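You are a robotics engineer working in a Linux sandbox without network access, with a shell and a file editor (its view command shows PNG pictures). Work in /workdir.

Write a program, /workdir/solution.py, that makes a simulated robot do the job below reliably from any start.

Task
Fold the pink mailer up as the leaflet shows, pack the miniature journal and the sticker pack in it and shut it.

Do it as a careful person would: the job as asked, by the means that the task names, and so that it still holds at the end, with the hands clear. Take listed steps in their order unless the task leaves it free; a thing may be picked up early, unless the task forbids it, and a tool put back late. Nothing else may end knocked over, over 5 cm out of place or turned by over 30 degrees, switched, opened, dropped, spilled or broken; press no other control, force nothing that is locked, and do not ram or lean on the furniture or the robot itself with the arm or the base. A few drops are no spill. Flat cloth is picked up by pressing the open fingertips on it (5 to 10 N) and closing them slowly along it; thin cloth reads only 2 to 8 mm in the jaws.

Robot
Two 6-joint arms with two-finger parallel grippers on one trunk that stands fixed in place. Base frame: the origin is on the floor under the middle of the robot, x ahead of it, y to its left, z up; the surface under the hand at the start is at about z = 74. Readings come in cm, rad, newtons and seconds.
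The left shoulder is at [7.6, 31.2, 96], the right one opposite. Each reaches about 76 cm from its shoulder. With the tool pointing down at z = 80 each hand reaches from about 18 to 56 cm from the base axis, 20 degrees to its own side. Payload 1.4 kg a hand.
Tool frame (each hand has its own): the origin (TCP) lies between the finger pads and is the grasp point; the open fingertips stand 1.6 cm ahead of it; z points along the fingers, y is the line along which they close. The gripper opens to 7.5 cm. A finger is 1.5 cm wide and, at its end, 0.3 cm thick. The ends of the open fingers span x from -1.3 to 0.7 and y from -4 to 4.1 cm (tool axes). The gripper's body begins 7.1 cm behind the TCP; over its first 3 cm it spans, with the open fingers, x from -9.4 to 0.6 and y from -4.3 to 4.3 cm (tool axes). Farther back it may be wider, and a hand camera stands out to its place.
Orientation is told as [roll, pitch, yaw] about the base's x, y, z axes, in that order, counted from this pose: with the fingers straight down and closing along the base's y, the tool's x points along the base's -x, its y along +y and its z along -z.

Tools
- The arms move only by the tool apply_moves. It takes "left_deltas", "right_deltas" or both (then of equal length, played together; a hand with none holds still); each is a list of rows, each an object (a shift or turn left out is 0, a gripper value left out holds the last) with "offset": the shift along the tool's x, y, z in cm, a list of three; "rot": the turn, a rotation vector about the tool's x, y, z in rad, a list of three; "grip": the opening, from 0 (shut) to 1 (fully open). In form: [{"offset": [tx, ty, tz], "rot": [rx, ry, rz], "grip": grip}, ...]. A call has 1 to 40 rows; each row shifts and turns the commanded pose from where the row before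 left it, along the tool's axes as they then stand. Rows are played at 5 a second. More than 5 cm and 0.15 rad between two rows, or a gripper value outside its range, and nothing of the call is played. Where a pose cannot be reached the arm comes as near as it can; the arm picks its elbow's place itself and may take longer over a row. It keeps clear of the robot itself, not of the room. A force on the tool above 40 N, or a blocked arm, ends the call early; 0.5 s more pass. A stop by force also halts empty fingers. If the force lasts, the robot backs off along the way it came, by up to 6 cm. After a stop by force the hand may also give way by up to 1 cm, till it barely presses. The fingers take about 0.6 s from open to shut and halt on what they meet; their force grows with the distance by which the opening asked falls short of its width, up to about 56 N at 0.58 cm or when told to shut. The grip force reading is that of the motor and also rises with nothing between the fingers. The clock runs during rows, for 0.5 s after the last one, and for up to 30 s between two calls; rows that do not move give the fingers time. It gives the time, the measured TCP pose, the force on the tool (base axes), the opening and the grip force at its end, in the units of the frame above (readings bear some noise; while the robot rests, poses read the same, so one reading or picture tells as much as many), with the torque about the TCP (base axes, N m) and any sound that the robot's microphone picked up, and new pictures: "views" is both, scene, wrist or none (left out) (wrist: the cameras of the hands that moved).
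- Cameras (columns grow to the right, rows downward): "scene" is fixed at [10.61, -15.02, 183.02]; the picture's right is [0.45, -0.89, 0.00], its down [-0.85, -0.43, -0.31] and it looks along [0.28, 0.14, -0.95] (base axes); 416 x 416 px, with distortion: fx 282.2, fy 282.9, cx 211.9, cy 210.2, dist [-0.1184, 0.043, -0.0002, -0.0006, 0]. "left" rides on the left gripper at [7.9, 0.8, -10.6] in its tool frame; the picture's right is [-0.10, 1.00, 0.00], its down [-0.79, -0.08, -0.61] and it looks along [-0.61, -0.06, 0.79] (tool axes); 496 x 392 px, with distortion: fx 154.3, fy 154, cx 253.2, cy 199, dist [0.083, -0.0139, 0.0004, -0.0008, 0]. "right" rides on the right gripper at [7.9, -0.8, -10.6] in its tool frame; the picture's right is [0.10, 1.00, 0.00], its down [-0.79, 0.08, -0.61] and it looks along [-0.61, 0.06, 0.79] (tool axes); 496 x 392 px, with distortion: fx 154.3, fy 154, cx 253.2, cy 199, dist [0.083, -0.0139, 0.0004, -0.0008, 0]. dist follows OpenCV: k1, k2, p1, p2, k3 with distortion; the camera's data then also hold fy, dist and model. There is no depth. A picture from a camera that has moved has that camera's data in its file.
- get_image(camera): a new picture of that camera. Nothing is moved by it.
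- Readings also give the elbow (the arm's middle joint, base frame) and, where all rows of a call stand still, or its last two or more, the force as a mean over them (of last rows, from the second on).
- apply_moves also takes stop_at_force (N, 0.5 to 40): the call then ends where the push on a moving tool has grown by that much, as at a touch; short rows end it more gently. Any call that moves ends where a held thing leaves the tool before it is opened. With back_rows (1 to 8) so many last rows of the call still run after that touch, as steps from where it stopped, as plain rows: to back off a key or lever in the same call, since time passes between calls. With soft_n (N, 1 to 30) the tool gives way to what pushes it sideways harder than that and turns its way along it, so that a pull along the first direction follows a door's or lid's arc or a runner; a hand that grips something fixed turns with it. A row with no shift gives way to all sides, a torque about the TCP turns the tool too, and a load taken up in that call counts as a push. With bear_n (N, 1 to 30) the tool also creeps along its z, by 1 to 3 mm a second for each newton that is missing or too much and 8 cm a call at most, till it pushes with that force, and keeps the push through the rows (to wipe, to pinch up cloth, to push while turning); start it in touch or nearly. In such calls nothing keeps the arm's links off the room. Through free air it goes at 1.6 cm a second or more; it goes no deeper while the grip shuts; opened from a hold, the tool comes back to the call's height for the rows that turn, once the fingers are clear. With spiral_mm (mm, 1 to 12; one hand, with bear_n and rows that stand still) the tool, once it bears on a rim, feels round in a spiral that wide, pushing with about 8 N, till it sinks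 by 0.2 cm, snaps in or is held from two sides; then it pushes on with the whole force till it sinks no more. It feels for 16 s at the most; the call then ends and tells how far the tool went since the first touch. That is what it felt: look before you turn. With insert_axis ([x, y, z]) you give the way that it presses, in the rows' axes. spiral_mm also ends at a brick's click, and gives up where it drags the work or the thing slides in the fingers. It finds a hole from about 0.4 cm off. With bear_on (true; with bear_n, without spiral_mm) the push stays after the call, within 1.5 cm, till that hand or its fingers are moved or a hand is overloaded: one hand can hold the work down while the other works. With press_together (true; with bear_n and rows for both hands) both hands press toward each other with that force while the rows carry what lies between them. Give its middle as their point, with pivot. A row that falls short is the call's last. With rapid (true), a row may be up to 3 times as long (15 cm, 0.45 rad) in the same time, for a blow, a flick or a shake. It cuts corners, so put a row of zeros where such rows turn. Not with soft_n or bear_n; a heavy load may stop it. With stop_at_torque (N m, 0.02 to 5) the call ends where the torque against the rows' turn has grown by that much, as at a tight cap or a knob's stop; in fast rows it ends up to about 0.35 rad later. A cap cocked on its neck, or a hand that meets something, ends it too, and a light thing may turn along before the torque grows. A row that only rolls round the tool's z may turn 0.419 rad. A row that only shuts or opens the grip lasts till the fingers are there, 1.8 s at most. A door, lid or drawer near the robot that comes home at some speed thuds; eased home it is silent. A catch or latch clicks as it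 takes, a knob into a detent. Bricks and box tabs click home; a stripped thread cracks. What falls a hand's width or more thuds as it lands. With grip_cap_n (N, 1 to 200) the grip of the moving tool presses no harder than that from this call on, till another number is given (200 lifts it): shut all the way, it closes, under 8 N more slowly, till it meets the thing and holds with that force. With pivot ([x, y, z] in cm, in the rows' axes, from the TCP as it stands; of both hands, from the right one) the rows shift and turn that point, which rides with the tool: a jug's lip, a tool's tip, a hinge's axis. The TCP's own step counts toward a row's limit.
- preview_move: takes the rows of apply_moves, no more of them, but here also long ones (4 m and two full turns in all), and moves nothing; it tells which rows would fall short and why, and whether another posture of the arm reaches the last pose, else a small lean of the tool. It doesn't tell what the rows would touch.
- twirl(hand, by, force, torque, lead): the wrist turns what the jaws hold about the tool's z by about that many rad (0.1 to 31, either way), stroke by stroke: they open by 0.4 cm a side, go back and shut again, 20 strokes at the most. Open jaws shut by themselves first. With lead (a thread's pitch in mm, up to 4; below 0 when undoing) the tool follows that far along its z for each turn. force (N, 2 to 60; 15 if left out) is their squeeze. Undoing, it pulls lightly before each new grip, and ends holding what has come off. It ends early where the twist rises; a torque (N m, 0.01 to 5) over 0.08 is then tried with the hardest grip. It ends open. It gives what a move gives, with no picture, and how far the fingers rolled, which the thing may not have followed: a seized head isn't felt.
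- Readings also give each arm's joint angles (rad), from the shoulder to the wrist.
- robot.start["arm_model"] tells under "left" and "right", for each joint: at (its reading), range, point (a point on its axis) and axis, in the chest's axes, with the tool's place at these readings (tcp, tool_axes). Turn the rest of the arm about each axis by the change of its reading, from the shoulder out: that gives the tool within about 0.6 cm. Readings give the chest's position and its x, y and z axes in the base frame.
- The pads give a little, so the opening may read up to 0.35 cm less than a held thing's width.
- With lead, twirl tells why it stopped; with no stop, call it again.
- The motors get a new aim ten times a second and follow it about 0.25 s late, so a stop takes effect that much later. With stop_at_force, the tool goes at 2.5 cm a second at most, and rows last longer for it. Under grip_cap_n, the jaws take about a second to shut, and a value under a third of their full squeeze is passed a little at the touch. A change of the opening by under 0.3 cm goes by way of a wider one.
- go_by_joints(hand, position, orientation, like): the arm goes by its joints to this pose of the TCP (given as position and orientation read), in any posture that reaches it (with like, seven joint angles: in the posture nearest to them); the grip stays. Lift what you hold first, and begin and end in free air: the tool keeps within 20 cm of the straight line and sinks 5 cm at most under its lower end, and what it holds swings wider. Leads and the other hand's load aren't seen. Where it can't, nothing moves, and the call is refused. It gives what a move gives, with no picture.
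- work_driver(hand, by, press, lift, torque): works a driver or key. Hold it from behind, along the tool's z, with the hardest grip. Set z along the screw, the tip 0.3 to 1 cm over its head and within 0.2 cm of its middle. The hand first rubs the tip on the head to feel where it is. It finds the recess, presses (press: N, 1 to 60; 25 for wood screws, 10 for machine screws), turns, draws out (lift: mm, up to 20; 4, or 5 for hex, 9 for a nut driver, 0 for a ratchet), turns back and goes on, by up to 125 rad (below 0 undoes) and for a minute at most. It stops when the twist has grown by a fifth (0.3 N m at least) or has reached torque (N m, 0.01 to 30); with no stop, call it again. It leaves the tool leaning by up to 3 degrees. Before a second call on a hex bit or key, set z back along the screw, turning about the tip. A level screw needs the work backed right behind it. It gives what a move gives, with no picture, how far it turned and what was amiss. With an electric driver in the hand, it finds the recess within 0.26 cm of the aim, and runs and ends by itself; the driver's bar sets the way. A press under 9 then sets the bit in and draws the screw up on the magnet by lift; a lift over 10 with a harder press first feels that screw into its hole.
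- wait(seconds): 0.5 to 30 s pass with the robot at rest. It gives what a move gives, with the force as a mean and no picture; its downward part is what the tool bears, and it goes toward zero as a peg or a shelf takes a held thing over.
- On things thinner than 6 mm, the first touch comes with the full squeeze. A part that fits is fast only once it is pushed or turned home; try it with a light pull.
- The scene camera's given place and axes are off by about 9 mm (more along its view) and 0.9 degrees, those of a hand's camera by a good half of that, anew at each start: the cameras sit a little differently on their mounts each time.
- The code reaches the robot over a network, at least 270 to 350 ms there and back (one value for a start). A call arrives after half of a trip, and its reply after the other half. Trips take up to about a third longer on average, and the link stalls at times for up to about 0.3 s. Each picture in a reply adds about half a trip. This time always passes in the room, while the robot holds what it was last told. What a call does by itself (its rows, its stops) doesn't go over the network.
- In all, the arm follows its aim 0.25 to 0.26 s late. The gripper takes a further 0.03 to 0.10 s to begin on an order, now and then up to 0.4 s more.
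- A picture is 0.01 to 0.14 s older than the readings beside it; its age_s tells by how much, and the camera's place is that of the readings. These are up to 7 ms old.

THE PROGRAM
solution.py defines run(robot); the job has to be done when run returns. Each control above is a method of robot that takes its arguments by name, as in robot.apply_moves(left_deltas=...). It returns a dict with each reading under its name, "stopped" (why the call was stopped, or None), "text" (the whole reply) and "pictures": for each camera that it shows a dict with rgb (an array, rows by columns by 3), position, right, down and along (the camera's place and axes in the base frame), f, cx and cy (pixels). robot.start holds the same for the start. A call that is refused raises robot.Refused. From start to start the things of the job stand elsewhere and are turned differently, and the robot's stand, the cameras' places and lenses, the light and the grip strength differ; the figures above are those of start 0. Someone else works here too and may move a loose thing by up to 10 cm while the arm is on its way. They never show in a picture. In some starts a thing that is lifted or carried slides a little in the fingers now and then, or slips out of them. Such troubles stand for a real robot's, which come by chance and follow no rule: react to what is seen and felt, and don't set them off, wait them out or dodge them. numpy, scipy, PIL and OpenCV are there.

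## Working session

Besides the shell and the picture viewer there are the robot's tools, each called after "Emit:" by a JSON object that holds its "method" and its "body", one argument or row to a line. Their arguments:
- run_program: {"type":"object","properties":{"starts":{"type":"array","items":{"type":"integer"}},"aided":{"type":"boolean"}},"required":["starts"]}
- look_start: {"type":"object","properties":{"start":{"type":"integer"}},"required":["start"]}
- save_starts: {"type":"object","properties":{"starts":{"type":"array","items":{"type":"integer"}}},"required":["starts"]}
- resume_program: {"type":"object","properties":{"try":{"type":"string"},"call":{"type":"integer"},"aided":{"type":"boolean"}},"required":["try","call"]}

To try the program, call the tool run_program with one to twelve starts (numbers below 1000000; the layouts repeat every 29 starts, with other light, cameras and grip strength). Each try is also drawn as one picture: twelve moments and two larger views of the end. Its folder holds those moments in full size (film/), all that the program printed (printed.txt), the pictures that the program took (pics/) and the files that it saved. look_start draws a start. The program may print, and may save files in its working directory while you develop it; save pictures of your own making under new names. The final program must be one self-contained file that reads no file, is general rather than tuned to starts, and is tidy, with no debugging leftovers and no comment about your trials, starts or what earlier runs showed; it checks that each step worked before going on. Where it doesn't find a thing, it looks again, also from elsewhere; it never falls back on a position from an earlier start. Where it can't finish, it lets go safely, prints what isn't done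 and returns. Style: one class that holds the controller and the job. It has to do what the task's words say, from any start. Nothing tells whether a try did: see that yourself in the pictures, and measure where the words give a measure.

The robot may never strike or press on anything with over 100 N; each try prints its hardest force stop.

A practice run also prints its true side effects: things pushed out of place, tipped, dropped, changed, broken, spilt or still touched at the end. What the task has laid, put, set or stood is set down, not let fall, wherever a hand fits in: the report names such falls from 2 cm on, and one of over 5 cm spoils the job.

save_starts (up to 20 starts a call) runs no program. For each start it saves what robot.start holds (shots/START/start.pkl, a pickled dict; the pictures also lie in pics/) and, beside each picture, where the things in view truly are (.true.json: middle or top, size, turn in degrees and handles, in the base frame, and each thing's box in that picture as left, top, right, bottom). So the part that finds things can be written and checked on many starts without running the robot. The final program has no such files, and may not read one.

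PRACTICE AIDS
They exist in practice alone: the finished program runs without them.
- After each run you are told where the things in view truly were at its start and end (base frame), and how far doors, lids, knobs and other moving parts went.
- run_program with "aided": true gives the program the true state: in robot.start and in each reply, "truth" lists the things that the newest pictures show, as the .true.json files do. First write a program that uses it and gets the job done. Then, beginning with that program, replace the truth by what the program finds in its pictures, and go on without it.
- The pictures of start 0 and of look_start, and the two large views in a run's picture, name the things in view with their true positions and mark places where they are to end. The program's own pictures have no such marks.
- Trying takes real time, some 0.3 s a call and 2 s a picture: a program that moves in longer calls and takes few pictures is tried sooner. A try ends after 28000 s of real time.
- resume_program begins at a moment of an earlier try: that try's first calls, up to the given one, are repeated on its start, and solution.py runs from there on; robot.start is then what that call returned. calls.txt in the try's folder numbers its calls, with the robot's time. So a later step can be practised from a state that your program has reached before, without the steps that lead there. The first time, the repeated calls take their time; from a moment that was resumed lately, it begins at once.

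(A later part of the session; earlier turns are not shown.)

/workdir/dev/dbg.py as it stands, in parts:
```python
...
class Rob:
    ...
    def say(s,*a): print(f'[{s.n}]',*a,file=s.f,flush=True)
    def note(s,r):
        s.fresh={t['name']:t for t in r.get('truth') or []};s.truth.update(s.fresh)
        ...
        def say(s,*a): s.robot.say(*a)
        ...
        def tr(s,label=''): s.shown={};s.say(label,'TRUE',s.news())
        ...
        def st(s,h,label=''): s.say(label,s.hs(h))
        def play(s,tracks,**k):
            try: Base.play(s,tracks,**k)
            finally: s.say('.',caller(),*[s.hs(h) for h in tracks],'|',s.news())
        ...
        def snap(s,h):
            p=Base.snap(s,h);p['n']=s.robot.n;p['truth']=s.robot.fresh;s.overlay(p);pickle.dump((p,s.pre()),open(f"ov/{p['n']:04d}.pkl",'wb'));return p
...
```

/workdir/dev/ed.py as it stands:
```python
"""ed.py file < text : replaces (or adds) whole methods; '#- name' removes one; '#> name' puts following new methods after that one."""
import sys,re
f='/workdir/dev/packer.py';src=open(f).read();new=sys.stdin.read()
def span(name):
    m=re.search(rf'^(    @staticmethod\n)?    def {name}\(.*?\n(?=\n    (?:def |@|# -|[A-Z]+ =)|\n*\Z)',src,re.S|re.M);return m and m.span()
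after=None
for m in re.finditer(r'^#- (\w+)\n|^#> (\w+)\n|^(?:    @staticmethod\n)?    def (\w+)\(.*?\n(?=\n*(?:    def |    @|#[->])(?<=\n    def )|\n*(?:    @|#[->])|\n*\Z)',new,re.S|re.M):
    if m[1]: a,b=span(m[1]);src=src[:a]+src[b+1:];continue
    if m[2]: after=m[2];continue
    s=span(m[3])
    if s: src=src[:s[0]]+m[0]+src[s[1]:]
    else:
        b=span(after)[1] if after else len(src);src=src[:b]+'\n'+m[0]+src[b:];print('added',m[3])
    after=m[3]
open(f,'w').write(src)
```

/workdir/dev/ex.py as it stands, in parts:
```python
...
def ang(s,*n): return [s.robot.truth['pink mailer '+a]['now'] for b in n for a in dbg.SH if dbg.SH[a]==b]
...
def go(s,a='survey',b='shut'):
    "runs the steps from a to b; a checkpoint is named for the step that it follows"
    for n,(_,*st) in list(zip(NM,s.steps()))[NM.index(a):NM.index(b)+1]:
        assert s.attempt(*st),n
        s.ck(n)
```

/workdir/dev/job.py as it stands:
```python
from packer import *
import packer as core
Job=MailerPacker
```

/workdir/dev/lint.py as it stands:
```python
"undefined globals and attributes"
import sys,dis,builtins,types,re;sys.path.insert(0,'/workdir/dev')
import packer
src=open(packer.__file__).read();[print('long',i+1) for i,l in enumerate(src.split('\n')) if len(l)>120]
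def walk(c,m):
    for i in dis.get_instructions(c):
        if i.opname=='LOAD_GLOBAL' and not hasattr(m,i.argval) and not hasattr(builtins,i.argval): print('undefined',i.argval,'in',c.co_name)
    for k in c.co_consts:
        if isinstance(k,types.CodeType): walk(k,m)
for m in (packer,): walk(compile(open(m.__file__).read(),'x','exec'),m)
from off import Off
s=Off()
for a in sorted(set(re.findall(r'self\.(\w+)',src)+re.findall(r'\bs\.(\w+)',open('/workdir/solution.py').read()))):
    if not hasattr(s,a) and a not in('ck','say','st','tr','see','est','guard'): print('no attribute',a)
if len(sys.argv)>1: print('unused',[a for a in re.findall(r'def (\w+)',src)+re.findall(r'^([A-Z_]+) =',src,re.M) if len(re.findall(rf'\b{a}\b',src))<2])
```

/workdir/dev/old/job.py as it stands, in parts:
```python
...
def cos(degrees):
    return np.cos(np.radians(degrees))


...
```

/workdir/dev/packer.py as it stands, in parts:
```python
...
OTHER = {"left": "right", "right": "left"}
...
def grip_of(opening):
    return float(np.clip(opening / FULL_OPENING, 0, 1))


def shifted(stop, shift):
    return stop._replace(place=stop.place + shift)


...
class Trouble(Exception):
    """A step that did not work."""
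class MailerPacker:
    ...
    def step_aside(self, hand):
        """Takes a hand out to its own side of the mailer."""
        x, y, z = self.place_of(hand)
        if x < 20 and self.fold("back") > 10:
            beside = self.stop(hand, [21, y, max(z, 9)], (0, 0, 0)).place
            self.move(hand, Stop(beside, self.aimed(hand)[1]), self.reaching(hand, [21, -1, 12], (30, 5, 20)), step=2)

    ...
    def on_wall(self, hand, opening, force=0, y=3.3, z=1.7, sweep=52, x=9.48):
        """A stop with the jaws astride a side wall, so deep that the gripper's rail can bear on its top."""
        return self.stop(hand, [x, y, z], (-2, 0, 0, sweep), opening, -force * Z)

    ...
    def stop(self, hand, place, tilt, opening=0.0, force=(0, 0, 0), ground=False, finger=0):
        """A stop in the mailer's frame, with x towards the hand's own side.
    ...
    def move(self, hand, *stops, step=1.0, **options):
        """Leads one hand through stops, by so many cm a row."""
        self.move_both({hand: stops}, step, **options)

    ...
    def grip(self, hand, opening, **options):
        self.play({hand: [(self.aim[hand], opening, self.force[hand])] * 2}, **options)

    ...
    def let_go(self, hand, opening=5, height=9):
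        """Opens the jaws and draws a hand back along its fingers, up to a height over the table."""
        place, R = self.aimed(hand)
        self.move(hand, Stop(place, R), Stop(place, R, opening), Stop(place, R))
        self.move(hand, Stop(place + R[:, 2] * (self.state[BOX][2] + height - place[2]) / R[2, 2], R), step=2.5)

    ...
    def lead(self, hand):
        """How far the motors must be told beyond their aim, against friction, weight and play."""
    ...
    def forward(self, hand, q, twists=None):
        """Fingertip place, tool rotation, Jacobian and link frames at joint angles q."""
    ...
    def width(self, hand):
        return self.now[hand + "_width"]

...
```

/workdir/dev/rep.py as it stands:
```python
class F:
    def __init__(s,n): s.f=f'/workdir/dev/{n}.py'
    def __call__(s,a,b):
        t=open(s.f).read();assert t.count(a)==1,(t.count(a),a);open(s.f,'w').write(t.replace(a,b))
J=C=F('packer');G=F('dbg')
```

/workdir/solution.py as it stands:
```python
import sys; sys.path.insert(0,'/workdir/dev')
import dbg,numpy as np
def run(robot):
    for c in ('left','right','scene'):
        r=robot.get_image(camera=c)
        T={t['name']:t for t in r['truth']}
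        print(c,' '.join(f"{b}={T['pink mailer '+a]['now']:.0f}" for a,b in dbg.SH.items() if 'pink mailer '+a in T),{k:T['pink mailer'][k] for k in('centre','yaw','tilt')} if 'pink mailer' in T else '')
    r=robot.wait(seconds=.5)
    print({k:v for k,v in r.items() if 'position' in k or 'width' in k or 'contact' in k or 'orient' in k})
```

View /workdir/view/a.png

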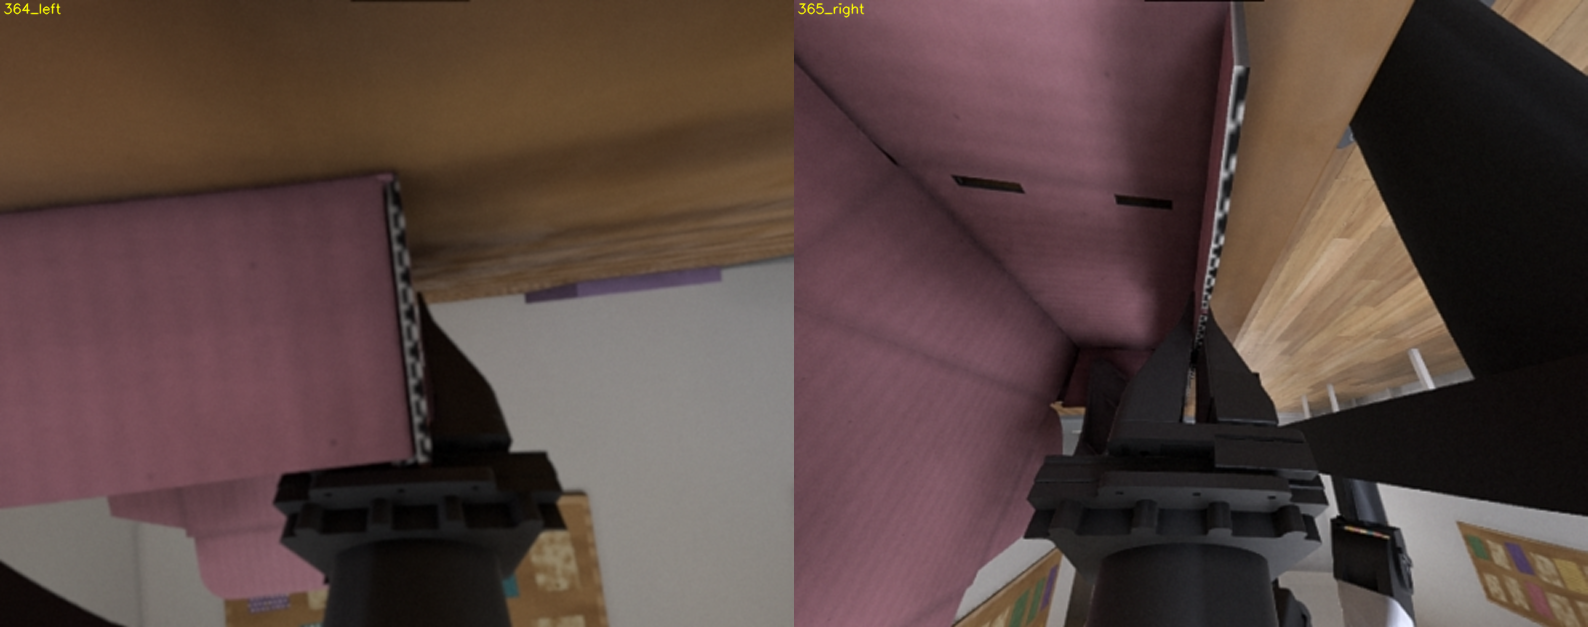

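```bash
cd /workdir; cat >> dev/ex.py <<'E'

def tab(s,k='L'):
    o,t,i=ang(s,k+'o',k+'t',k+'i');h='left' if k=='L' else 'right'
    s.say('TAB',o,t,i,'x',round(9.82+5.9*cos(o)+.68*cos(o+t)+6.05*cos(o+t+i),2),'w',s.width(h),s.now[h+'_finger_force'],s.sounds)
def stuck(s):
    s.force['left']=s.on_wall('left',1.6,17).force;s.sent['left']=s.forward('left',s.aim['left']+s.lead('left'))[:2];s.snap('left');s.sounds=[];tab(s)
E
dev/X 099_start103 lockL <<E
def exp(s):
    stuck(s);h='left'
    s.play({h:[(s.aim[h],w,s.force[h]) for w in np.linspace(1.6,1.2,8)]});tab(s)
    for w in (1.1,1.0,.9,.8):
        s.grip(h,1.6);tab(s);s.play({h:[(s.aim[h],w,s.force[h]) for w in np.linspace(1.6,w,10)]});tab(s)
        if s.sounds: break
E
```

```text
(no output)
```

Emit:
{"method": "resume_program", "body": {
  "try": "098_start103",
  "call": 315,
  "aided": true
}}

```text
start 103: the program ran to its end; ended at 764 s after 10 calls; force stops 0; side effects: mailer front is still touched; mailer left side is still touched; mailer left inner is still touched; mailer left roll is still touched; picture: runs/101_start103/film.png
truly, at the start (base frame, cm): pink mailer middle [52.5, 5.6, 74.1], turned 137.0 degrees; miniature journal middle [45.4, 37.7, 74.9], turned 140.0 degrees; pink mailer inside top [52.2, 5.3, 74.3], turned 137.0 degrees; sticker pack middle [39.7, -32.8, 74.8], turned -20.0 degrees; pink mailer tuck flap middle [34.7, -13.2, 74.1], turned to -0.0 degrees (shut 90.0, open 0.0); pink mailer right lid wing middle [32.4, 0.2, 74.1], turned to 0.0 degrees (shut 90.0, open 0.0); pink mailer lid middle [40.4, -7.2, 74.1], turned to -0.0 degrees (shut 90.0, open 0.0); pink mailer right back ear middle [37.7, 7.6, 74.1], turned to 0.0 degrees (shut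 90.0, open 0.0); pink mailer back wall middle [46.4, -0.8, 74.1], turned to -0.0 degrees (shut 90.0, open 0.0); pink mailer left lid wing middle [48.3, -14.7, 74.1], turned to 0.0 degrees (shut 90.0, open 0.0); pink mailer right outer wall middle [43.1, 14.4, 74.1], turned to -0.0 degrees (shut 90.0, open 0.0); pink mailer right wall top middle [40.8, 16.7, 74.1], turned to 0.0 degrees (shut 90.0, open 0.0); pink mailer left back ear middle [55.3, -9.0, 74.1], turned to 0.0 degrees (shut 90.0, open 0.0); pink mailer right inner wall middle [38.4, 18.9, 74.1], turned to 0.0 degrees (shut 90.0, open 0.0); pink mailer left outer wall middle [61.8, -3.2, 74.1], turned to -0.0 degrees (shut 90.0, open 0.0); pink mailer right front ear middle [49.6, 20.3, 74.1], turned to -0.0 degrees (shut 90.0, open 0.0)
truly, at the end (base frame, cm): pink mailer middle [39.7, -0.6, 74.1], turned -91.0 degrees; miniature journal middle [43.5, 43.6, 74.9], turned 90.0 degrees; pink mailer inside top [40.1, -0.6, 74.3], turned -91.0 degrees; sticker pack middle [43.1, -41.9, 74.8], turned -92.0 degrees; pink mailer left back ear middle [43.4, 8.8, 77.3], turned to 90.9 degrees (shut 90.0, open 0.0); pink mailer left outer wall middle [39.8, 9.2, 77.1], turned to 90.5 degrees (shut 90.0, open 0.0); pink mailer left inner wall middle [39.8, 8.5, 77.4], turned to 109.1 degrees (shut 90.0, open 0.0); pink mailer left wall top middle [39.8, 8.9, 80.2], turned to 68.8 degrees (shut 90.0, open 0.0); pink mailer front wall middle [33.8, -0.5, 77.1], turned to 91.1 degrees (shut 90.0, open 0.0); pink mailer left front ear middle [36.5, 8.9, 76.9], turned to 90.5 degrees (shut 90.0, open 0.0); pink mailer right front ear middle [33.6, -12.6, 77.0], turned to -0.4 degrees (shut 90.0, open 0.0); pink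 mailer left lid wing middle [46.6, 10.2, 85.9], turned to 13.7 degrees (shut 90.0, open 0.0); pink mailer right outer wall middle [39.5, -13.4, 74.2], turned to 0.5 degrees (shut 90.0, open 0.0); pink mailer back wall middle [45.9, -0.6, 77.1], turned to 83.0 degrees (shut 90.0, open 0.0); pink mailer lid middle [46.9, -0.7, 85.7], turned to 0.6 degrees (shut 90.0, open 0.0); pink mailer right back ear middle [45.8, -12.8, 76.9], turned to -0.8 degrees (shut 90.0, open 0.0)
truly, parts that move: pink mailer tuck flap turns from 90 (shut) to 0 (open) degrees: -0 at the start, -0 to -0 on the way, -0 at the end; pink mailer right lid wing turns from 90 (shut) to 0 (open) degrees: 0 at the start, 0 to 0 on the way, 0 at the end; pink mailer lid turns from 90 (shut) to 0 (open) degrees: -0 at the start, -0 to 0.6 on the way, 0.6 at the end; pink mailer right back ear turns from 90 (shut) to 0 (open) degrees: 0 at the start, -0.8 to 0 on the way, -0.8 at the end; pink mailer back wall turns from 90 (shut) to 0 (open) degrees: -0 at the start, -0 to 83 on the way, 83 at the end; pink mailer left lid wing turns from 90 (shut) to 0 (open) degrees: 0 at the start, 0 to 13.7 on the way, 13.7 at the end; pink mailer right outer wall turns from 90 (shut) to 0 (open) degrees: -0 at the start, -0 to 0.5 on the way, 0.5 at the end; pink mailer right wall top turns from 90 (shut) to 0 (open) degrees: 0 at the start, 0 to 0 on the way, 0 at the end
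```

```bash
cd /workdir; cut -c1-140 runs/101_start103/log.txt
```

```text
[0] BEGIN 11:09:18
[312] TAB 89.8 70.0 108.3 x 9.0 w 1.6 0.1 []
[313] . exp:5 L(-9.1 2.8 1.3) e(0.4 -0.5 -0.4) f(-1 1 -16) w1.22/2.4 | M(39.6 -0.6 0.1 -91.0 0.0) J(43.5 43.6 0.9 90.0 0.0) P(43.1 -41.9 0.8
[313] TAB 90.3 69.0 109.2 x 8.99 w 1.22 2.4 []
[314] . exp:7 L(-8.9 2.8 1.3) e(0.5 -0.5 -0.4) f(-1 1 -16) w1.60/0.1 | 
[314] TAB 89.8 70.0 108.1 x 8.98 w 1.6 0.1 []
[315] . exp:7 L(-9.1 2.8 1.4) e(0.4 -0.5 -0.3) f(-1 1 -16) w1.22/8.1 | 
[315] TAB 90.5 68.8 109.3 x 8.98 w 1.22 8.1 []
[316] . exp:7 L(-9.0 2.8 1.3) e(0.5 -0.5 -0.4) f(-1 1 -16) w1.57/0.1 | 
[316] TAB 89.8 70.0 108.0 x 8.97 w 1.57 0.1 []
[317] . exp:7 L(-9.1 2.8 1.3) e(0.4 -0.5 -0.4) f(-1 1 -16) w1.18/9.6 | 
[317] TAB 90.5 68.8 109.2 x 8.97 w 1.18 9.6 []
[318] . exp:7 L(-9.0 2.8 1.3) e(0.5 -0.5 -0.4) f(-1 1 -16) w1.57/0.1 | 
[318] TAB 89.7 70.1 107.9 x 8.97 w 1.57 0.1 []
[319] . exp:7 L(-9.1 2.8 1.3) e(0.4 -0.5 -0.4) f(-1 0 -15) w1.15/10.2 | 
[319] TAB 90.5 68.8 109.1 x 8.96 w 1.15 10.2 []
[320] . exp:7 L(-9.0 2.8 1.3) e(0.5 -0.5 -0.4) f(-1 0 -15) w1.54/0.1 | 
[320] TAB 89.7 70.1 107.8 x 8.96 w 1.54 0.1 []
[321] . exp:7 L(-9.1 2.8 1.3) e(0.4 -0.5 -0.4) f(-1 0 -16) w1.15/10.1 | 
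[321] TAB 90.5 68.8 109.1 x 8.96 w 1.15 10.1 []
[321] END t 763.5 real 27 11:09:45
```

```bash
cd /workdir; dev/X 099_start103 lockL <<E
def exp(s):
    stuck(s);h='left'
    s.move(h,s.on_wall(h,1.6,8),s.on_wall(h,1.6,0));tab(s)
    s.grip(h,0);tab(s)
    s.grip(h,s.width(h)+.12);tab(s)
    for f in (5,10,14,18,22):
        s.move(h,s.on_wall(h,s.opening[h],f));tab(s)
        if s.sounds: break
E
```

```text
(no output)
```

Emit:
{"method": "resume_program", "body": {
  "try": "098_start103",
  "call": 315,
  "aided": true
}}

```text
start 103: the program ran to its end; ended at 751 s after 8 calls; force stops 0; side effects: mailer front is still touched; mailer left side is still touched; mailer left inner is still touched; mailer left roll is still touched; picture: runs/102_start103/film.png
truly, at the start (base frame, cm): pink mailer middle [52.5, 5.6, 74.1], turned 137.0 degrees; miniature journal middle [45.4, 37.7, 74.9], turned 140.0 degrees; pink mailer inside top [52.2, 5.3, 74.3], turned 137.0 degrees; sticker pack middle [39.7, -32.8, 74.8], turned -20.0 degrees; pink mailer tuck flap middle [34.7, -13.2, 74.1], turned to -0.0 degrees (shut 90.0, open 0.0); pink mailer right lid wing middle [32.4, 0.2, 74.1], turned to 0.0 degrees (shut 90.0, open 0.0); pink mailer lid middle [40.4, -7.2, 74.1], turned to -0.0 degrees (shut 90.0, open 0.0); pink mailer right back ear middle [37.7, 7.6, 74.1], turned to 0.0 degrees (shut 90.0, open 0.0); pink mailer back wall middle [46.4, -0.8, 74.1], turned to -0.0 degrees (shut 90.0, open 0.0); pink mailer left lid wing middle [48.3, -14.7, 74.1], turned to 0.0 degrees (shut 90.0, open 0.0); pink mailer right outer wall middle [43.1, 14.4, 74.1], turned to -0.0 degrees (shut 90.0, open 0.0); pink mailer right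 wall top middle [40.8, 16.7, 74.1], turned to 0.0 degrees (shut 90.0, open 0.0); pink mailer left back ear middle [55.3, -9.0, 74.1], turned to 0.0 degrees (shut 90.0, open 0.0); pink mailer right inner wall middle [38.4, 18.9, 74.1], turned to 0.0 degrees (shut 90.0, open 0.0); pink mailer left outer wall middle [61.8, -3.2, 74.1], turned to -0.0 degrees (shut 90.0, open 0.0); pink mailer right front ear middle [49.6, 20.3, 74.1], turned to -0.0 degrees (shut 90.0, open 0.0)
truly, at the end (base frame, cm): pink mailer middle [39.7, -0.6, 74.1], turned -91.0 degrees; miniature journal middle [43.5, 43.6, 74.9], turned 90.0 degrees; pink mailer inside top [40.1, -0.6, 74.3], turned -91.0 degrees; sticker pack middle [43.1, -41.9, 74.8], turned -92.0 degrees; pink mailer left back ear middle [43.4, 8.9, 77.2], turned to 89.6 degrees (shut 90.0, open 0.0); pink mailer left outer wall middle [39.8, 9.2, 77.1], turned to 90.0 degrees (shut 90.0, open 0.0); pink mailer left inner wall middle [39.8, 8.6, 77.3], turned to 100.5 degrees (shut 90.0, open 0.0); pink mailer left wall top middle [39.8, 8.9, 80.1], turned to 79.9 degrees (shut 90.0, open 0.0); pink mailer front wall middle [33.8, -0.5, 77.1], turned to 91.0 degrees (shut 90.0, open 0.0); pink mailer left front ear middle [36.6, 8.9, 76.9], turned to 89.6 degrees (shut 90.0, open 0.0); pink mailer right front ear middle [33.6, -12.6, 77.0], turned to -0.4 degrees (shut 90.0, open 0.0); pink mailer left lid wing middle [46.4, 10.1, 85.9], turned to 13.7 degrees (shut 90.0, open 0.0); pink mailer right outer wall middle [39.5, -13.4, 74.2], turned to 0.5 degrees (shut 90.0, open 0.0); pink mailer back wall middle [45.9, -0.7, 77.1], turned to 83.6 degrees (shut 90.0, open 0.0); pink mailer lid middle [46.8, -0.7, 85.7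], turned to 0.6 degrees (shut 90.0, open 0.0); pink mailer right back ear middle [45.7, -12.8, 77.0], turned to -0.8 degrees (shut 90.0, open 0.0)
truly, parts that move: pink mailer tuck flap turns from 90 (shut) to 0 (open) degrees: -0 at the start, -0 to -0 on the way, -0 at the end; pink mailer right lid wing turns from 90 (shut) to 0 (open) degrees: 0 at the start, 0 to 0 on the way, 0 at the end; pink mailer lid turns from 90 (shut) to 0 (open) degrees: -0 at the start, -0 to 0.6 on the way, 0.6 at the end; pink mailer right back ear turns from 90 (shut) to 0 (open) degrees: 0 at the start, -0.8 to 0 on the way, -0.8 at the end; pink mailer back wall turns from 90 (shut) to 0 (open) degrees: -0 at the start, -0 to 83.6 on the way, 83.6 at the end; pink mailer left lid wing turns from 90 (shut) to 0 (open) degrees: 0 at the start, 0 to 13.7 on the way, 13.7 at the end; pink mailer right outer wall turns from 90 (shut) to 0 (open) degrees: -0 at the start, -0 to 0.5 on the way, 0.5 at the end; pink mailer right wall top turns from 90 (shut) to 0 (open) degrees: 0 at the start, 0 to 0 on the way, 0 at the end
```

```bash
cd /workdir; cut -c1-100 runs/102_start103/log.txt
```

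```text
[0] BEGIN 11:10:42
[312] TAB 89.8 70.0 108.3 x 9.0 w 1.6 0.1 []
[313] . exp:5 L(-9.0 3.6 2.1) e(0.5 0.3 0.4) w1.60/0.1 | M(39.6 -0.6 0.1 -91.0 0.0) J(43.5 43.6 0.9 
[313] TAB 89.8 69.6 108.6 x 8.99 w 1.6 0.1 []
[314] . exp:6 L(-9.1 3.6 2.1) e(0.4 0.3 0.4) w0.86/54.3 | Li=111
[314] TAB 90.4 68.6 111.4 x 9.19 w 0.86 54.3 []
[315] . exp:7 L(-8.9 3.6 2.3) e(0.6 0.4 0.6) f(-0 1 -2) w1.12/0.1 | Lt=66
[315] TAB 90.4 65.6 112.6 x 9.01 w 1.12 0.1 []
[316] . exp:9 L(-9.0 3.6 2.0) e(0.5 0.3 0.3) f(-0 1 -6) w1.06/3.1 | Lt=68
[316] TAB 90.2 68.2 111.7 x 9.18 w 1.06 3.1 []
[317] . exp:9 L(-9.0 3.4 1.8) e(0.5 0.1 0.1) f(-0 1 -11) w1.02/2.0 | Lt=71 Li=109
[317] TAB 90.1 71.4 108.7 x 9.19 w 1.02 2.0 []
[318] . exp:9 L(-8.9 3.2 1.6) e(0.6 -0.1 -0.1) f(-1 0 -14) w1.02/0.0 | Lt=77 Li=103
[318] TAB 90.2 76.9 103.4 x 9.19 w 1.02 0.0 []
[319] TEXT heard: click, click
[319] . exp:9 L(-9.1 3.0 1.3) e(0.4 -0.3 -0.4) f(-1 0 -17) w1.02/0.3 | Lt=80 Li=100
[319] TAB 90.0 79.9 100.5 x 9.19 w 1.02 0.3 ['click', 'click']
[319] END t 751.2 real 14 11:10:56
```

```bash
cd /workdir; python3 dev/ed.py job <<'E'
    def seat_tabs(self, hand):
        """Holds the rolled wall together in snug jaws while the gripper's rail presses its tabs home."""
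        self.sounds = []
        self.move(hand, self.on_wall(hand, 4, 0, -1.2, 2.8, 28, 8.3), self.on_wall(hand, 3.6, 0, 3.6, 2.1, x=8.5),
                  step=0.6)
        self.move(hand, self.on_wall(hand, 2.2, 0, 3.6, 2, x=9), self.on_wall(hand, 1, 0, 3.5, 2.4), step=0.15)
        for gap, force in ((0.12, 18), (0.07, 20), (0.17, 20), (0.03, 22), (0.1, 24), (0.14, 24)):
            self.grip(hand, 0)
            if self.width(hand) < 0.6:
                raise Trouble(f"the {hand} wall did not roll over")
            snug = self.width(hand) + gap
            self.grip(hand, snug)
            self.move(hand, *[self.on_wall(hand, snug, push) for push in np.linspace(2, force, 8)], step=0.4)
            self.dwell(1)
            self.grip(hand, 1.6)
            if "click" in self.sounds:
                return
            self.move(hand, self.on_wall(hand, 1.6, force / 2), self.on_wall(hand, 1.6, 0, 3.4, 2))
        raise Trouble(f"the {hand} wall's tabs did not click home")

    def dwell(self, seconds=6):
        """Holds still while a crease sets."""
        self.note(self.robot.wait(seconds=seconds))
E
cd dev; python3 - <<'E'
from rep import *
J('''            self.now = self.robot.apply_moves(**rows, **options)
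            self.sounds += re.findall("click|thud", str(self.now.get("heard")))
''','''            self.note(self.robot.apply_moves(**rows, **options))
''')
J('''    def rows_left(self''','''    def note(self, reply):
        """Keeps a call's readings and what was heard during it."""
        self.now = reply
        self.sounds += re.findall("click|thud", str(reply.get("heard")))

    def rows_left(self''')
J('''                self.now = self.robot.apply_moves(**{stop[2] + "_deltas": [dict(grip=grip_of(rests[stop[2]][0][1]))]})''',
'''                self.note(self.robot.apply_moves(**{stop[2] + "_deltas": [dict(grip=grip_of(rests[stop[2]][0][1]))]}))''')
J('''            self.let_go(hand)
            self.let_go(OTHER[hand])
''','''            for own in (hand, OTHER[hand]):
                self.let_go(own)
                self.step_aside(own)
''')
E
cd ..; python3 dev/lint.py 1; sed -n '/--- the journal and the sticker/,/--- stops/p' dev/packer.py
```

```text
unused ['__init__', 'run']
    # ---------------------------------------------------------------- the journal and the sticker pack

    def put_aside(self, hand, name):
        """Moves an item out of the space that the blank and the hands need."""
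        goal = np.array([self.bench[0] + 3, max(-self.bench[1] * SIDE[hand], 0) * -SIDE[hand] - 42 * SIDE[hand], AHEAD])
        placing, sweep = self.pick(hand, name, (0, 15, 30, 42, -15, -28), self.pull_item)
        goal = max((goal + Z * flip for flip in (0, 0.5, -0.5, np.pi)),
                   key=lambda end: min(self.in_reach(hand, self.at_item(end, sweep, 6, 0)), 0.1))
        self.carry(hand, placing, goal, sweep)
        self.touch_down(hand, self.at_item(goal, sweep, -0.2, 0), -0.1)
        self.release(hand, FULL_OPENING)
        self.items[name] = goal
        self.rise(hand, 8)

    def pack(self, hand, name):
        """Lays an item into its half of the tray, with the hand leaning away from the lid."""
        def placing(x, y):
            return np.r_[self.stop(hand, [x, y, 0], (0, 0, 0)).place[:2], self.state[BOX][5]]

        spot = 5.8 - ITEMS[name][0] / 2, 0.3
        self.centre_tray()
        if self.failures and self.lies_inside(hand, name):
            return
        start, sweep = self.pick(hand, name, (35,), self.put_aside)
        self.carry(hand, start, placing(19, -1), sweep)
        self.items[name] = placing(19, -1)
        self.inspect(1, OTHER[hand])
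        self.move(hand, *[self.at_item(placing(x, y), sweep, 7.8, 0) for x, y in ((16, -1), (6, -1), spot)], step=2)
        self.move(hand, self.at_item(placing(*spot), sweep, 3, 0))
        self.settle(hand, tolerance=0.2)
        self.move(hand, self.at_item(placing(*spot), sweep, 0.1, 0), step=0.4)
        self.release(hand, self.width(hand) + 0.8)
        self.rise(hand, 12)
        if not self.lies_inside(hand, name):
            raise Trouble(f"the {name} is not seen inside the mailer")

    def lies_inside(self, hand, name):
        """Looks whether an item is in the tray."""
        self.move(hand, self.stop(hand, [4, -2, 16], (0, 0, 0, 22), FULL_OPENING), step=2.5)
        cells = self.item_cells(self.snap(hand), name)
        self.move(hand, self.stop(hand, [18, -3, 14], (5, 0, 20, 15)), step=2.5)
        local = (cells - self.state[BOX][:2]) @ self.box_pose()[1][:2, :2]
        return len(cells) * CELL ** 2 > 5 and np.all(np.abs(local.mean(0)) < [9, 6])

    def pick(self, hand, name, sweeps, fetch):
        """Grasps an item across its width; tells the placing and the sweep of the grasp."""
        for _ in range(7):
            grasp = self.best_grasp(hand, self.seek_item(hand, name), sweeps)
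            if grasp is None:
                fetch(hand, name)
                continue
            placing, sweep = grasp
            self.swing({hand: self.at_item(placing, sweep, 6, FULL_OPENING)})
            sight = self.find_item(self.snap(hand), name)
            if sight is None or sight[1] > 0.6:
                continue
            self.items[name], change = sight[0], sight[0] - placing
            change[2] = (change[2] + np.pi / 2) % np.pi - np.pi / 2
            if np.linalg.norm(change * [1, 1, 8]) > 3:
                continue
            placing = placing + change
            self.move(hand, self.at_item(placing, sweep, 3, FULL_OPENING))
            self.settle(hand, tolerance=0.25)
            self.touch_down(hand, self.at_item(placing, sweep, -0.8, FULL_OPENING), 0.15)
            self.grip(hand, 0, grip_cap_n=25)
            if abs(self.width(hand) - ITEMS[name][0] + 0.1) < 0.45:
                self.carrying = hand
                return placing, sweep
            self.release(hand, FULL_OPENING)
            self.rise(hand, 6)
        raise Trouble(f"the {name} could not be grasped")

    def seek_item(self, hand, name):
        """Looks for an item where it was last seen, then all over the table."""
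        spots = [self.items[name][:2]] if name in self.items else []
        least = 23 - self.state[BOX][1] * SIDE[hand] if self.fold("back") > 20 else -2
        for x, y in spots + [(x, -y * SIDE[hand]) for x, y in ((45, 35), (45, 12), (30, 35), (60, 25), (42, -4))]:
            sights = []
            for sideways in (0, 7):
                aside = max(min(-y * SIDE[hand], 42) + sideways, least)
                forward = np.clip(1.5 * (x - 48), 0, 30)
                view = self.over(hand, [np.clip(x - 1, 28, 44), -aside * SIDE[hand], 14], (5, forward, 0))
                self.swing({hand: self.stretched(hand, view)})
                if sight := self.find_item(self.snap(hand), name):
                    sights.append(sight)
                    x, y, _ = sight[0]
                if sight is None or sight[1] < 0.45:
                    break
            placing, miss = min(sights, key=lambda sight: sight[1], default=(None, np.inf))
            if miss < 0.8:
                self.items[name] = placing
                return placing
        raise Trouble(f"the {name} is not to be seen lying flat")

    def best_grasp(self, hand, placing, sweeps):
        """The way round (as a placing) and the sweep at which a hand reaches an item best, or None."""
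        grasps = [(placing + Z * flip, sweep) for flip in (0, np.pi) for sweep in sweeps]
        margins = [min(self.in_reach(hand, stop := self.at_item(*grasp, height, 0)), 0.3 - abs(grasp[1]) / 500,
                       self.clearance(hand, stop) / 20) for grasp in grasps for height in (0, 6)]
        margins = np.reshape(margins, (-1, 2)).min(1)
        return grasps[margins.argmax()] if margins.max() > 0 else None

    def pull_item(self, hand, name):
        """Draws an item that cannot be grasped where it lies towards the arm, by a fingertip on its top."""
        spot, top = self.items[name][:2], ITEMS[name][2]
        way = [42, -34 * SIDE[hand]] - spot
        R = self.stretched(hand, self.over(hand, [*spot, top + 4], (5, 15, 0))).axes
        start = np.r_[spot, self.state[BOX][2] + top + 0.5]
        end, force = start + [*way, 0], np.r_[2 * unit(way), -5]
        self.swing({hand: Stop(start + 4 * Z, R, 0)})
        self.move(hand, Stop(start, R), Stop(start, R, 0, -5 * Z), Stop(start, R, 0, force), Stop(end, R, 0, force),
                  Stop(end, R), Stop(end + 5 * Z, R))
        self.items[name] = self.items[name] + [*way, 0]

    def carry(self, hand, start, goal, sweep):
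        """Carries an item from one placing to another, just clear of the table."""
        start = np.r_[start[:2], np.unwrap([goal[2], start[2]])[1]]
        self.move(hand, self.at_item(start, sweep, 1.7, 0))
        self.move(hand, *[self.at_item(start + (goal - start) * u, sweep, 1.7, 0) for u in (0.5, 1)], step=1.5)

    def at_item(self, placing, sweep, height, opening):
        """A stop that grasps an item across its width, with the fingertips at a height over the table."""
        R = turn(Z * placing[2]) @ tilted("right", (0, 0, 0, sweep))
        place = np.r_[placing[:2] + 0.5 * R[:2, 2], self.state[BOX][2] + height + 0.5 * abs(R[2, 0])]
        return Stop(place, R, opening)

    # ---------------------------------------------------------------- the lid

    def fold_tuck(self):
        """Bends the tuck flap forwards while the other hand holds the tray."""
        self.inspect(1, *HANDS)
        self.hold_front("left")
        self.inspect(1, "right", view=FRONT_VIEW)
        self.hold_tuck("right")
        self.expect("back", 84, 2)
        self.expect("lid", 0, 6)
        self.expect("tuck", 55, 20)
        self.move("right", *[self.on_tuck("right", *pose) for pose in ((-8, 30), (-14, 60), (-20, 85), (-24, 103))])
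        self.dwell()
        self.move("right", self.on_tuck("right", -17, 80), self.on_tuck("right", -10, 58))
        self.let_go("left")
        self.move("left", self.stop("left", [18, -7, 10], (30, 5, 60)), step=2.5)
        self.leave_tuck("right")
        self.expect("tuck", 55, 12)
        self.check("tuck", 42, FRONT_VIEW)

    def hold_tuck(self, hand):
        """Grips the tuck flap from the side."""
        pose = self.lean(), self.fold("tuck")
        self.swing({hand: self.stop(hand, [19, -1, 18], (25, 25, 60), 6)})
        self.move(hand, self.on_tuck(hand, *pose, 5, x=13, beyond=7), self.on_tuck(hand, *pose, 5), step=2)
        self.move(hand, self.on_tuck(hand, *pose, 2), self.on_tuck(hand, *pose))
        self.grip(hand, 0)
        if self.width(hand) < 0.08:
            raise Trouble("the tuck flap was missed")

    def leave_tuck(self, hand):
        """Lets go of the tuck flap, with the lid upright."""
        self.move(hand, self.on_tuck(hand, 0, 58), self.on_tuck(hand, 0, 58, 4), self.on_tuck(hand, 0, 58, 4))
        self.move(hand, self.on_tuck(hand, 0, 58, 4, x=12, beyond=7), self.on_tuck(hand, 0, 58, 4, x=18, beyond=7.5),
                  step=2)
        for name, degrees, spread in (("back", 85, 2), ("lid", 0, 5), ("tuck", 58, 3)):
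            self.expect(name, degrees, spread)

    def on_tuck(self, hand, lean, bend, opening=0.0, force=0, x=5.8, beyond=3.3):
        """A stop with the jaws astride the tuck flap, for a lean of the lid and a bend of the flap."""
        y, z = self.on_lid(lean, 11.45, bend, beyond)
        return self.stop(hand, [x, y, z], (45, max(lean + bend, 0), 90), opening, -force * Z)

    def fold_wing(self, hand):
        """Swings a wing in against the lid while the other hand holds the lid."""
        self.centre_tray()
        self.steady_lid(OTHER[hand])
        self.inspect(1, hand)
        self.swing({hand: self.stop(hand, [20, 0, 14], (45, 5, 10))})
        self.move(hand, self.beside_wing(hand, 0, 0, 2.5, 8), self.beside_wing(hand, 0, 0, 2.5), step=2.5)
        self.expect(hand + " wing", 88, 30)
        for part in ((0, 15, 30, 45), (60, 75, 90), (105, 120, 135, 150, 163)):
            self.move(hand, *[self.beside_wing(hand, a, min(a / 30, 1)) for a in part])
        self.dwell()
        self.move(hand, *[self.beside_wing(hand, a, 0) for a in (150, 135, 120, 100, 80, 60)],
                  self.stop(hand, [20, 0, 14], (45, 20, 0)), step=1.5)
        self.leave_tuck(OTHER[hand])
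        self.check(hand + " wing", 80, FRONT_VIEW)

    def steady_lid(self, hand):
        """Holds the lid upright by the tuck flap, and so the tray down in its place."""
        self.hold_tuck(hand)
        for name, degrees, spread in (("back", 88, 2), ("lid", 2, 4), ("tuck", 58, 4)):
            self.expect(name, degrees, spread)
        self.move(hand, self.on_tuck(hand, 0, 58), self.on_tuck(hand, 0, 58, 0, 6), step=0.5)

    def beside_wing(self, hand, angle, share=1.0, gap=0.0, radius=4.0):
        """A stop behind a wing of the lid at an angle, with a share of the force that bends it."""
        out, across = np.array([cos(angle), -sin(angle), 0]), np.array([-sin(angle), -cos(angle), 0])
        tilt = blend(angle, {0: (62, 0, 0, 18), 40: (58, 15, -10, 0), 70: (52, 40, -35, 0), 100: (42, 58, -55, 0),
                             140: (30, 60, -55, 0)})
        place = [8.7, *self.on_lid(self.lean() + 2 * cos(angle), 6.8)] + radius * out - gap * across
        return self.touching(self.stop(hand, place, tilt, 0, 2.3 * share * across), hand, across)

    def shut_lid(self):
        """Leads the tuck flap in behind the front wall and presses the lid home; the left hand braces the back wall."""
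        self.centre_tray()
        if 15 < self.lean() < 70:
            self.raise_lid()
        way_in = self.stop("left", [21, 4, 9], (50, 0, 0)), self.brace(17, 2.5), self.brace(gap=1.5)
        self.move("left", *way_in, step=2)
        self.move("left", self.brace(gap=0.3), step=0.4)
        self.swing({"right": self.stop("right", [17, 1, 22], (25, 25, 60), 5)})
        if self.lean() < 70:
            self.bend_tuck()
        else:
            self.move("right", self.over_lid(50, 20, 0), step=2)
        for pose in ((73, 20, 2), (76, 0, 2), (83, -3, 3), (90, -3, 7)):
            self.move("right", self.over_lid(*pose), step=0.5)
        self.move("left", self.brace(), *way_in[::-1], step=1.5)
        self.dwell()
        self.rise("right", 17)
        self.move("right", self.stop("right", [16, -3, 17], (15, 0, 80)), step=2.5)
        for name, degrees, spread in (("back", 88, 3), ("lid", 75, 25), ("tuck", 75, 15)):
            self.expect(name, degrees, spread)
        self.check("lid", 79, LID_VIEW)

    def bend_tuck(self):
        """Brings the lid down with its flap bent far enough to pass the front wall, making up for the hand's lag."""
        above, lag = self.round_corner(self.lean(), self.fold("tuck"), 4.3, 20, 1.3, off=1), np.zeros(3)
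        self.move("right", shifted(above, 3 * Z), step=2)
        self.move("right", above)
        self.settle("right", 0.25)
        self.expect("lid", 40, 30)
        for back, *pose in SHUTTING:
            self.expect("back", back, 2)
            stop, brace = self.round_corner(*pose), self.brace(force=np.interp(pose[0], [0, 45], [0, 2.5]))
            for _ in range(3):
                self.move_both({"right": [shifted(stop, lag)], "left": [brace]}, step=0.5)
                miss = stop.place - self.where("right")[0]
                lag = np.clip(lag + 0.7 * miss, -2, 2)
                if np.linalg.norm(miss) < 0.45:
                    break

    def raise_lid(self):
        """Stands the lid up again, by a finger under its flap, after the flap has missed the front wall."""
        def on_top(x, z, force=0):
            return self.stop("left", [x, -4.3, z], (55, 0, 0), 0, -force * Z)

        def under(lean, x=6, force=0):
            push = [0, force * cos(lean), force * sin(lean)]
            return self.reaching("right", [x, *self.on_lid(lean, 11.45, 75, 3.2)], (60, 20, 90), 0, push)

        lean = self.lean() + 4
        for name, degrees, spread in (("back", 87, 3), ("lid", 8, 15), ("tuck", 55, 12)):
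            self.expect(name, degrees, spread)
        self.swing({"left": on_top(17, 10), "right": under(lean, 17)})
        self.move("left", on_top(9.1, 7.5), on_top(9.1, 6.2), on_top(9.1, 6.2, 14))
        self.move("right", under(lean), *[under(a, force=1.5) for a in np.linspace(lean - 15, -45, 6)])
        self.dwell()
        self.move("right", under(-20), under(0), under(15), under(15, 17), step=1.5)
        self.move("left", on_top(9.1, 6.2), on_top(9.1, 8), on_top(17, 10))
        self.may_have_slid(2)
        self.fold_tuck()

    def round_corner(self, lean, bend, beyond, tilt, gap=0.0, force=(0, 0), off=0.0):
        """A stop for the right hand with one fingertip on the tuck flap and the other over the lid."""
        corner, jaws = self.on_lid(lean, 11.45), np.array([cos(tilt), sin(tilt)])
        normal, up = np.array([cos(lean + bend), sin(lean + bend)]), np.array([cos(lean), sin(lean)])
        tip = self.on_lid(lean, 11.45, bend, beyond) + (0.2 + off) * normal
        opening = gap + max((corner - tip) @ jaws + 0.2, ((corner - tip) @ up + 0.2) / (jaws @ up))
        return self.stop("right", [-3, *(tip + jaws * opening / 2)], (25, tilt, 90), opening, [0, *force])

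    def over_lid(self, lean, tilt, force):
        """A stop for the right hand with one fingertip pressing on the lid."""
        push = [0, -force * cos(lean), -force * sin(lean)]
        return self.stop("right", [-3, *self.on_lid(lean, 9.3, -90, 0.4)], (25, tilt, 90), 3.7, push, finger=1)

    def brace(self, x=3.5, gap=0.0, force=0):
        """A stop for the left hand behind the back wall."""
        stop = self.stop("left", [x, 5.9 + 4 * cos(self.fold("back")) + gap, 4], (62, -8, 0), 0, -force * Y)
        return self.touching(stop, "left", -Y)

    def on_lid(self, lean, along, bend=0, beyond=0):
        """The y and z of a spot along the lid, or beyond it on the tuck flap, with the lid leaning forwards."""
        back = self.fold("back")
        return (np.array([5.9 + 5.9 * cos(back), 0.15 + 5.9 * sin(back)]) + along * np.array([-sin(lean), cos(lean)])
                + beyond * np.array([-sin(lean + bend), cos(lean + bend)]))

    def lean(self):
        """The degrees by which the lid leans forwards from upright."""
        return self.fold("back") + self.fold("lid") - 90

    # ---------------------------------------------------------------- checks

    def check(self, name, least, view=SIDE_VIEW):
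        """Looks whether a panel stands at some angle at least."""
        self.inspect(1.5, *HANDS, view=view)
        if self.fold(name) - self.spread(name) < least:
            raise Trouble(f"the {name} panel seems to stand at only {self.fold(name):.0f} degrees")

    def inspect(self, slid, *hands, view=SIDE_VIEW):
        """Looks at the mailer with these hands' cameras, to learn its placing and its folds anew."""
        for doubt, (x, y, z, *tilt) in ((slid, view), (4, FRONT_VIEW), (6, SIDE_VIEW)):
            self.swing({hand: self.reaching(hand, [x, y, z], tilt) for hand in hands})
            self.may_have_slid(doubt)
            loose = [name in ("front", "back", "lid") and self.spread(name) > 0 for name in NAMES[1:]]
            self.cov[FOLDS, FOLDS] += np.radians(2) ** 2 * np.diag(loose)
            if max([self.glance(hand) for hand in hands]) > 0.6:
                return
        raise Trouble("the mailer does not look as it should")

    def glance(self, hand):
        """Tracks the mailer in a new picture; tells how well it fits."""
        picture = self.snap(hand)
        return self.track(picture, guess=self.search(picture))

    def centre_tray(self):
        """Brings the open tray back to its place if it has been pushed away."""
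        if self.failures:
            self.inspect(1, *HANDS, view=FRONT_VIEW)
        if self.astray() and self.lean() < 12:
            self.hold_front("left")
            self.let_go("left")
            self.inspect(1, *HANDS)

    # ---------------------------------------------------------------- stops
```

```bash
cd /workdir; cat >> dev/ex.py <<'E'

def dropper(s):
    "drops one item once on its way into the tray"
    k=int(round(abs(s.robot.truth['pink mailer']['centre'][0])*10))%8;old=s.move;done=[]
    hand,u=HANDS[k%2],[0,.35,.7,1][k//2]
    def move(h,*st,**o):
        if not done and s.carrying==h==hand and len(st)==3 and o.get('step')==2:
            done.append(1);old(h,st[0],shifted(st[0],u*(st[1].place-st[0].place)),**o);s.say('DROP',h,u)
            s.grip(h,7);s.grip(h,0);s.tr();raise Trouble('dropped on purpose')
        old(h,*st,**o)
    s.move=move
E
dev/F <<E
def exp(s): dropper(s);go(s)
E
cat dev/Z
```

```text
#!/usr/bin/env bash
# troubles of the last batch, without repeats
/workdir/dev/S "TROUBLE|EXC|BADLOOK|NEAREST|CK (shut)|TEXT.*(force|thud)" 250 | sed -E 's/ real [0-9]+//; s/ [LR]w=[0-9]+//g' | awk '/==/{delete s} !s[$2 $3 ($2=="NEAREST"?"":$4 $NF)]++' | cut -c1-${1:-170}
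```

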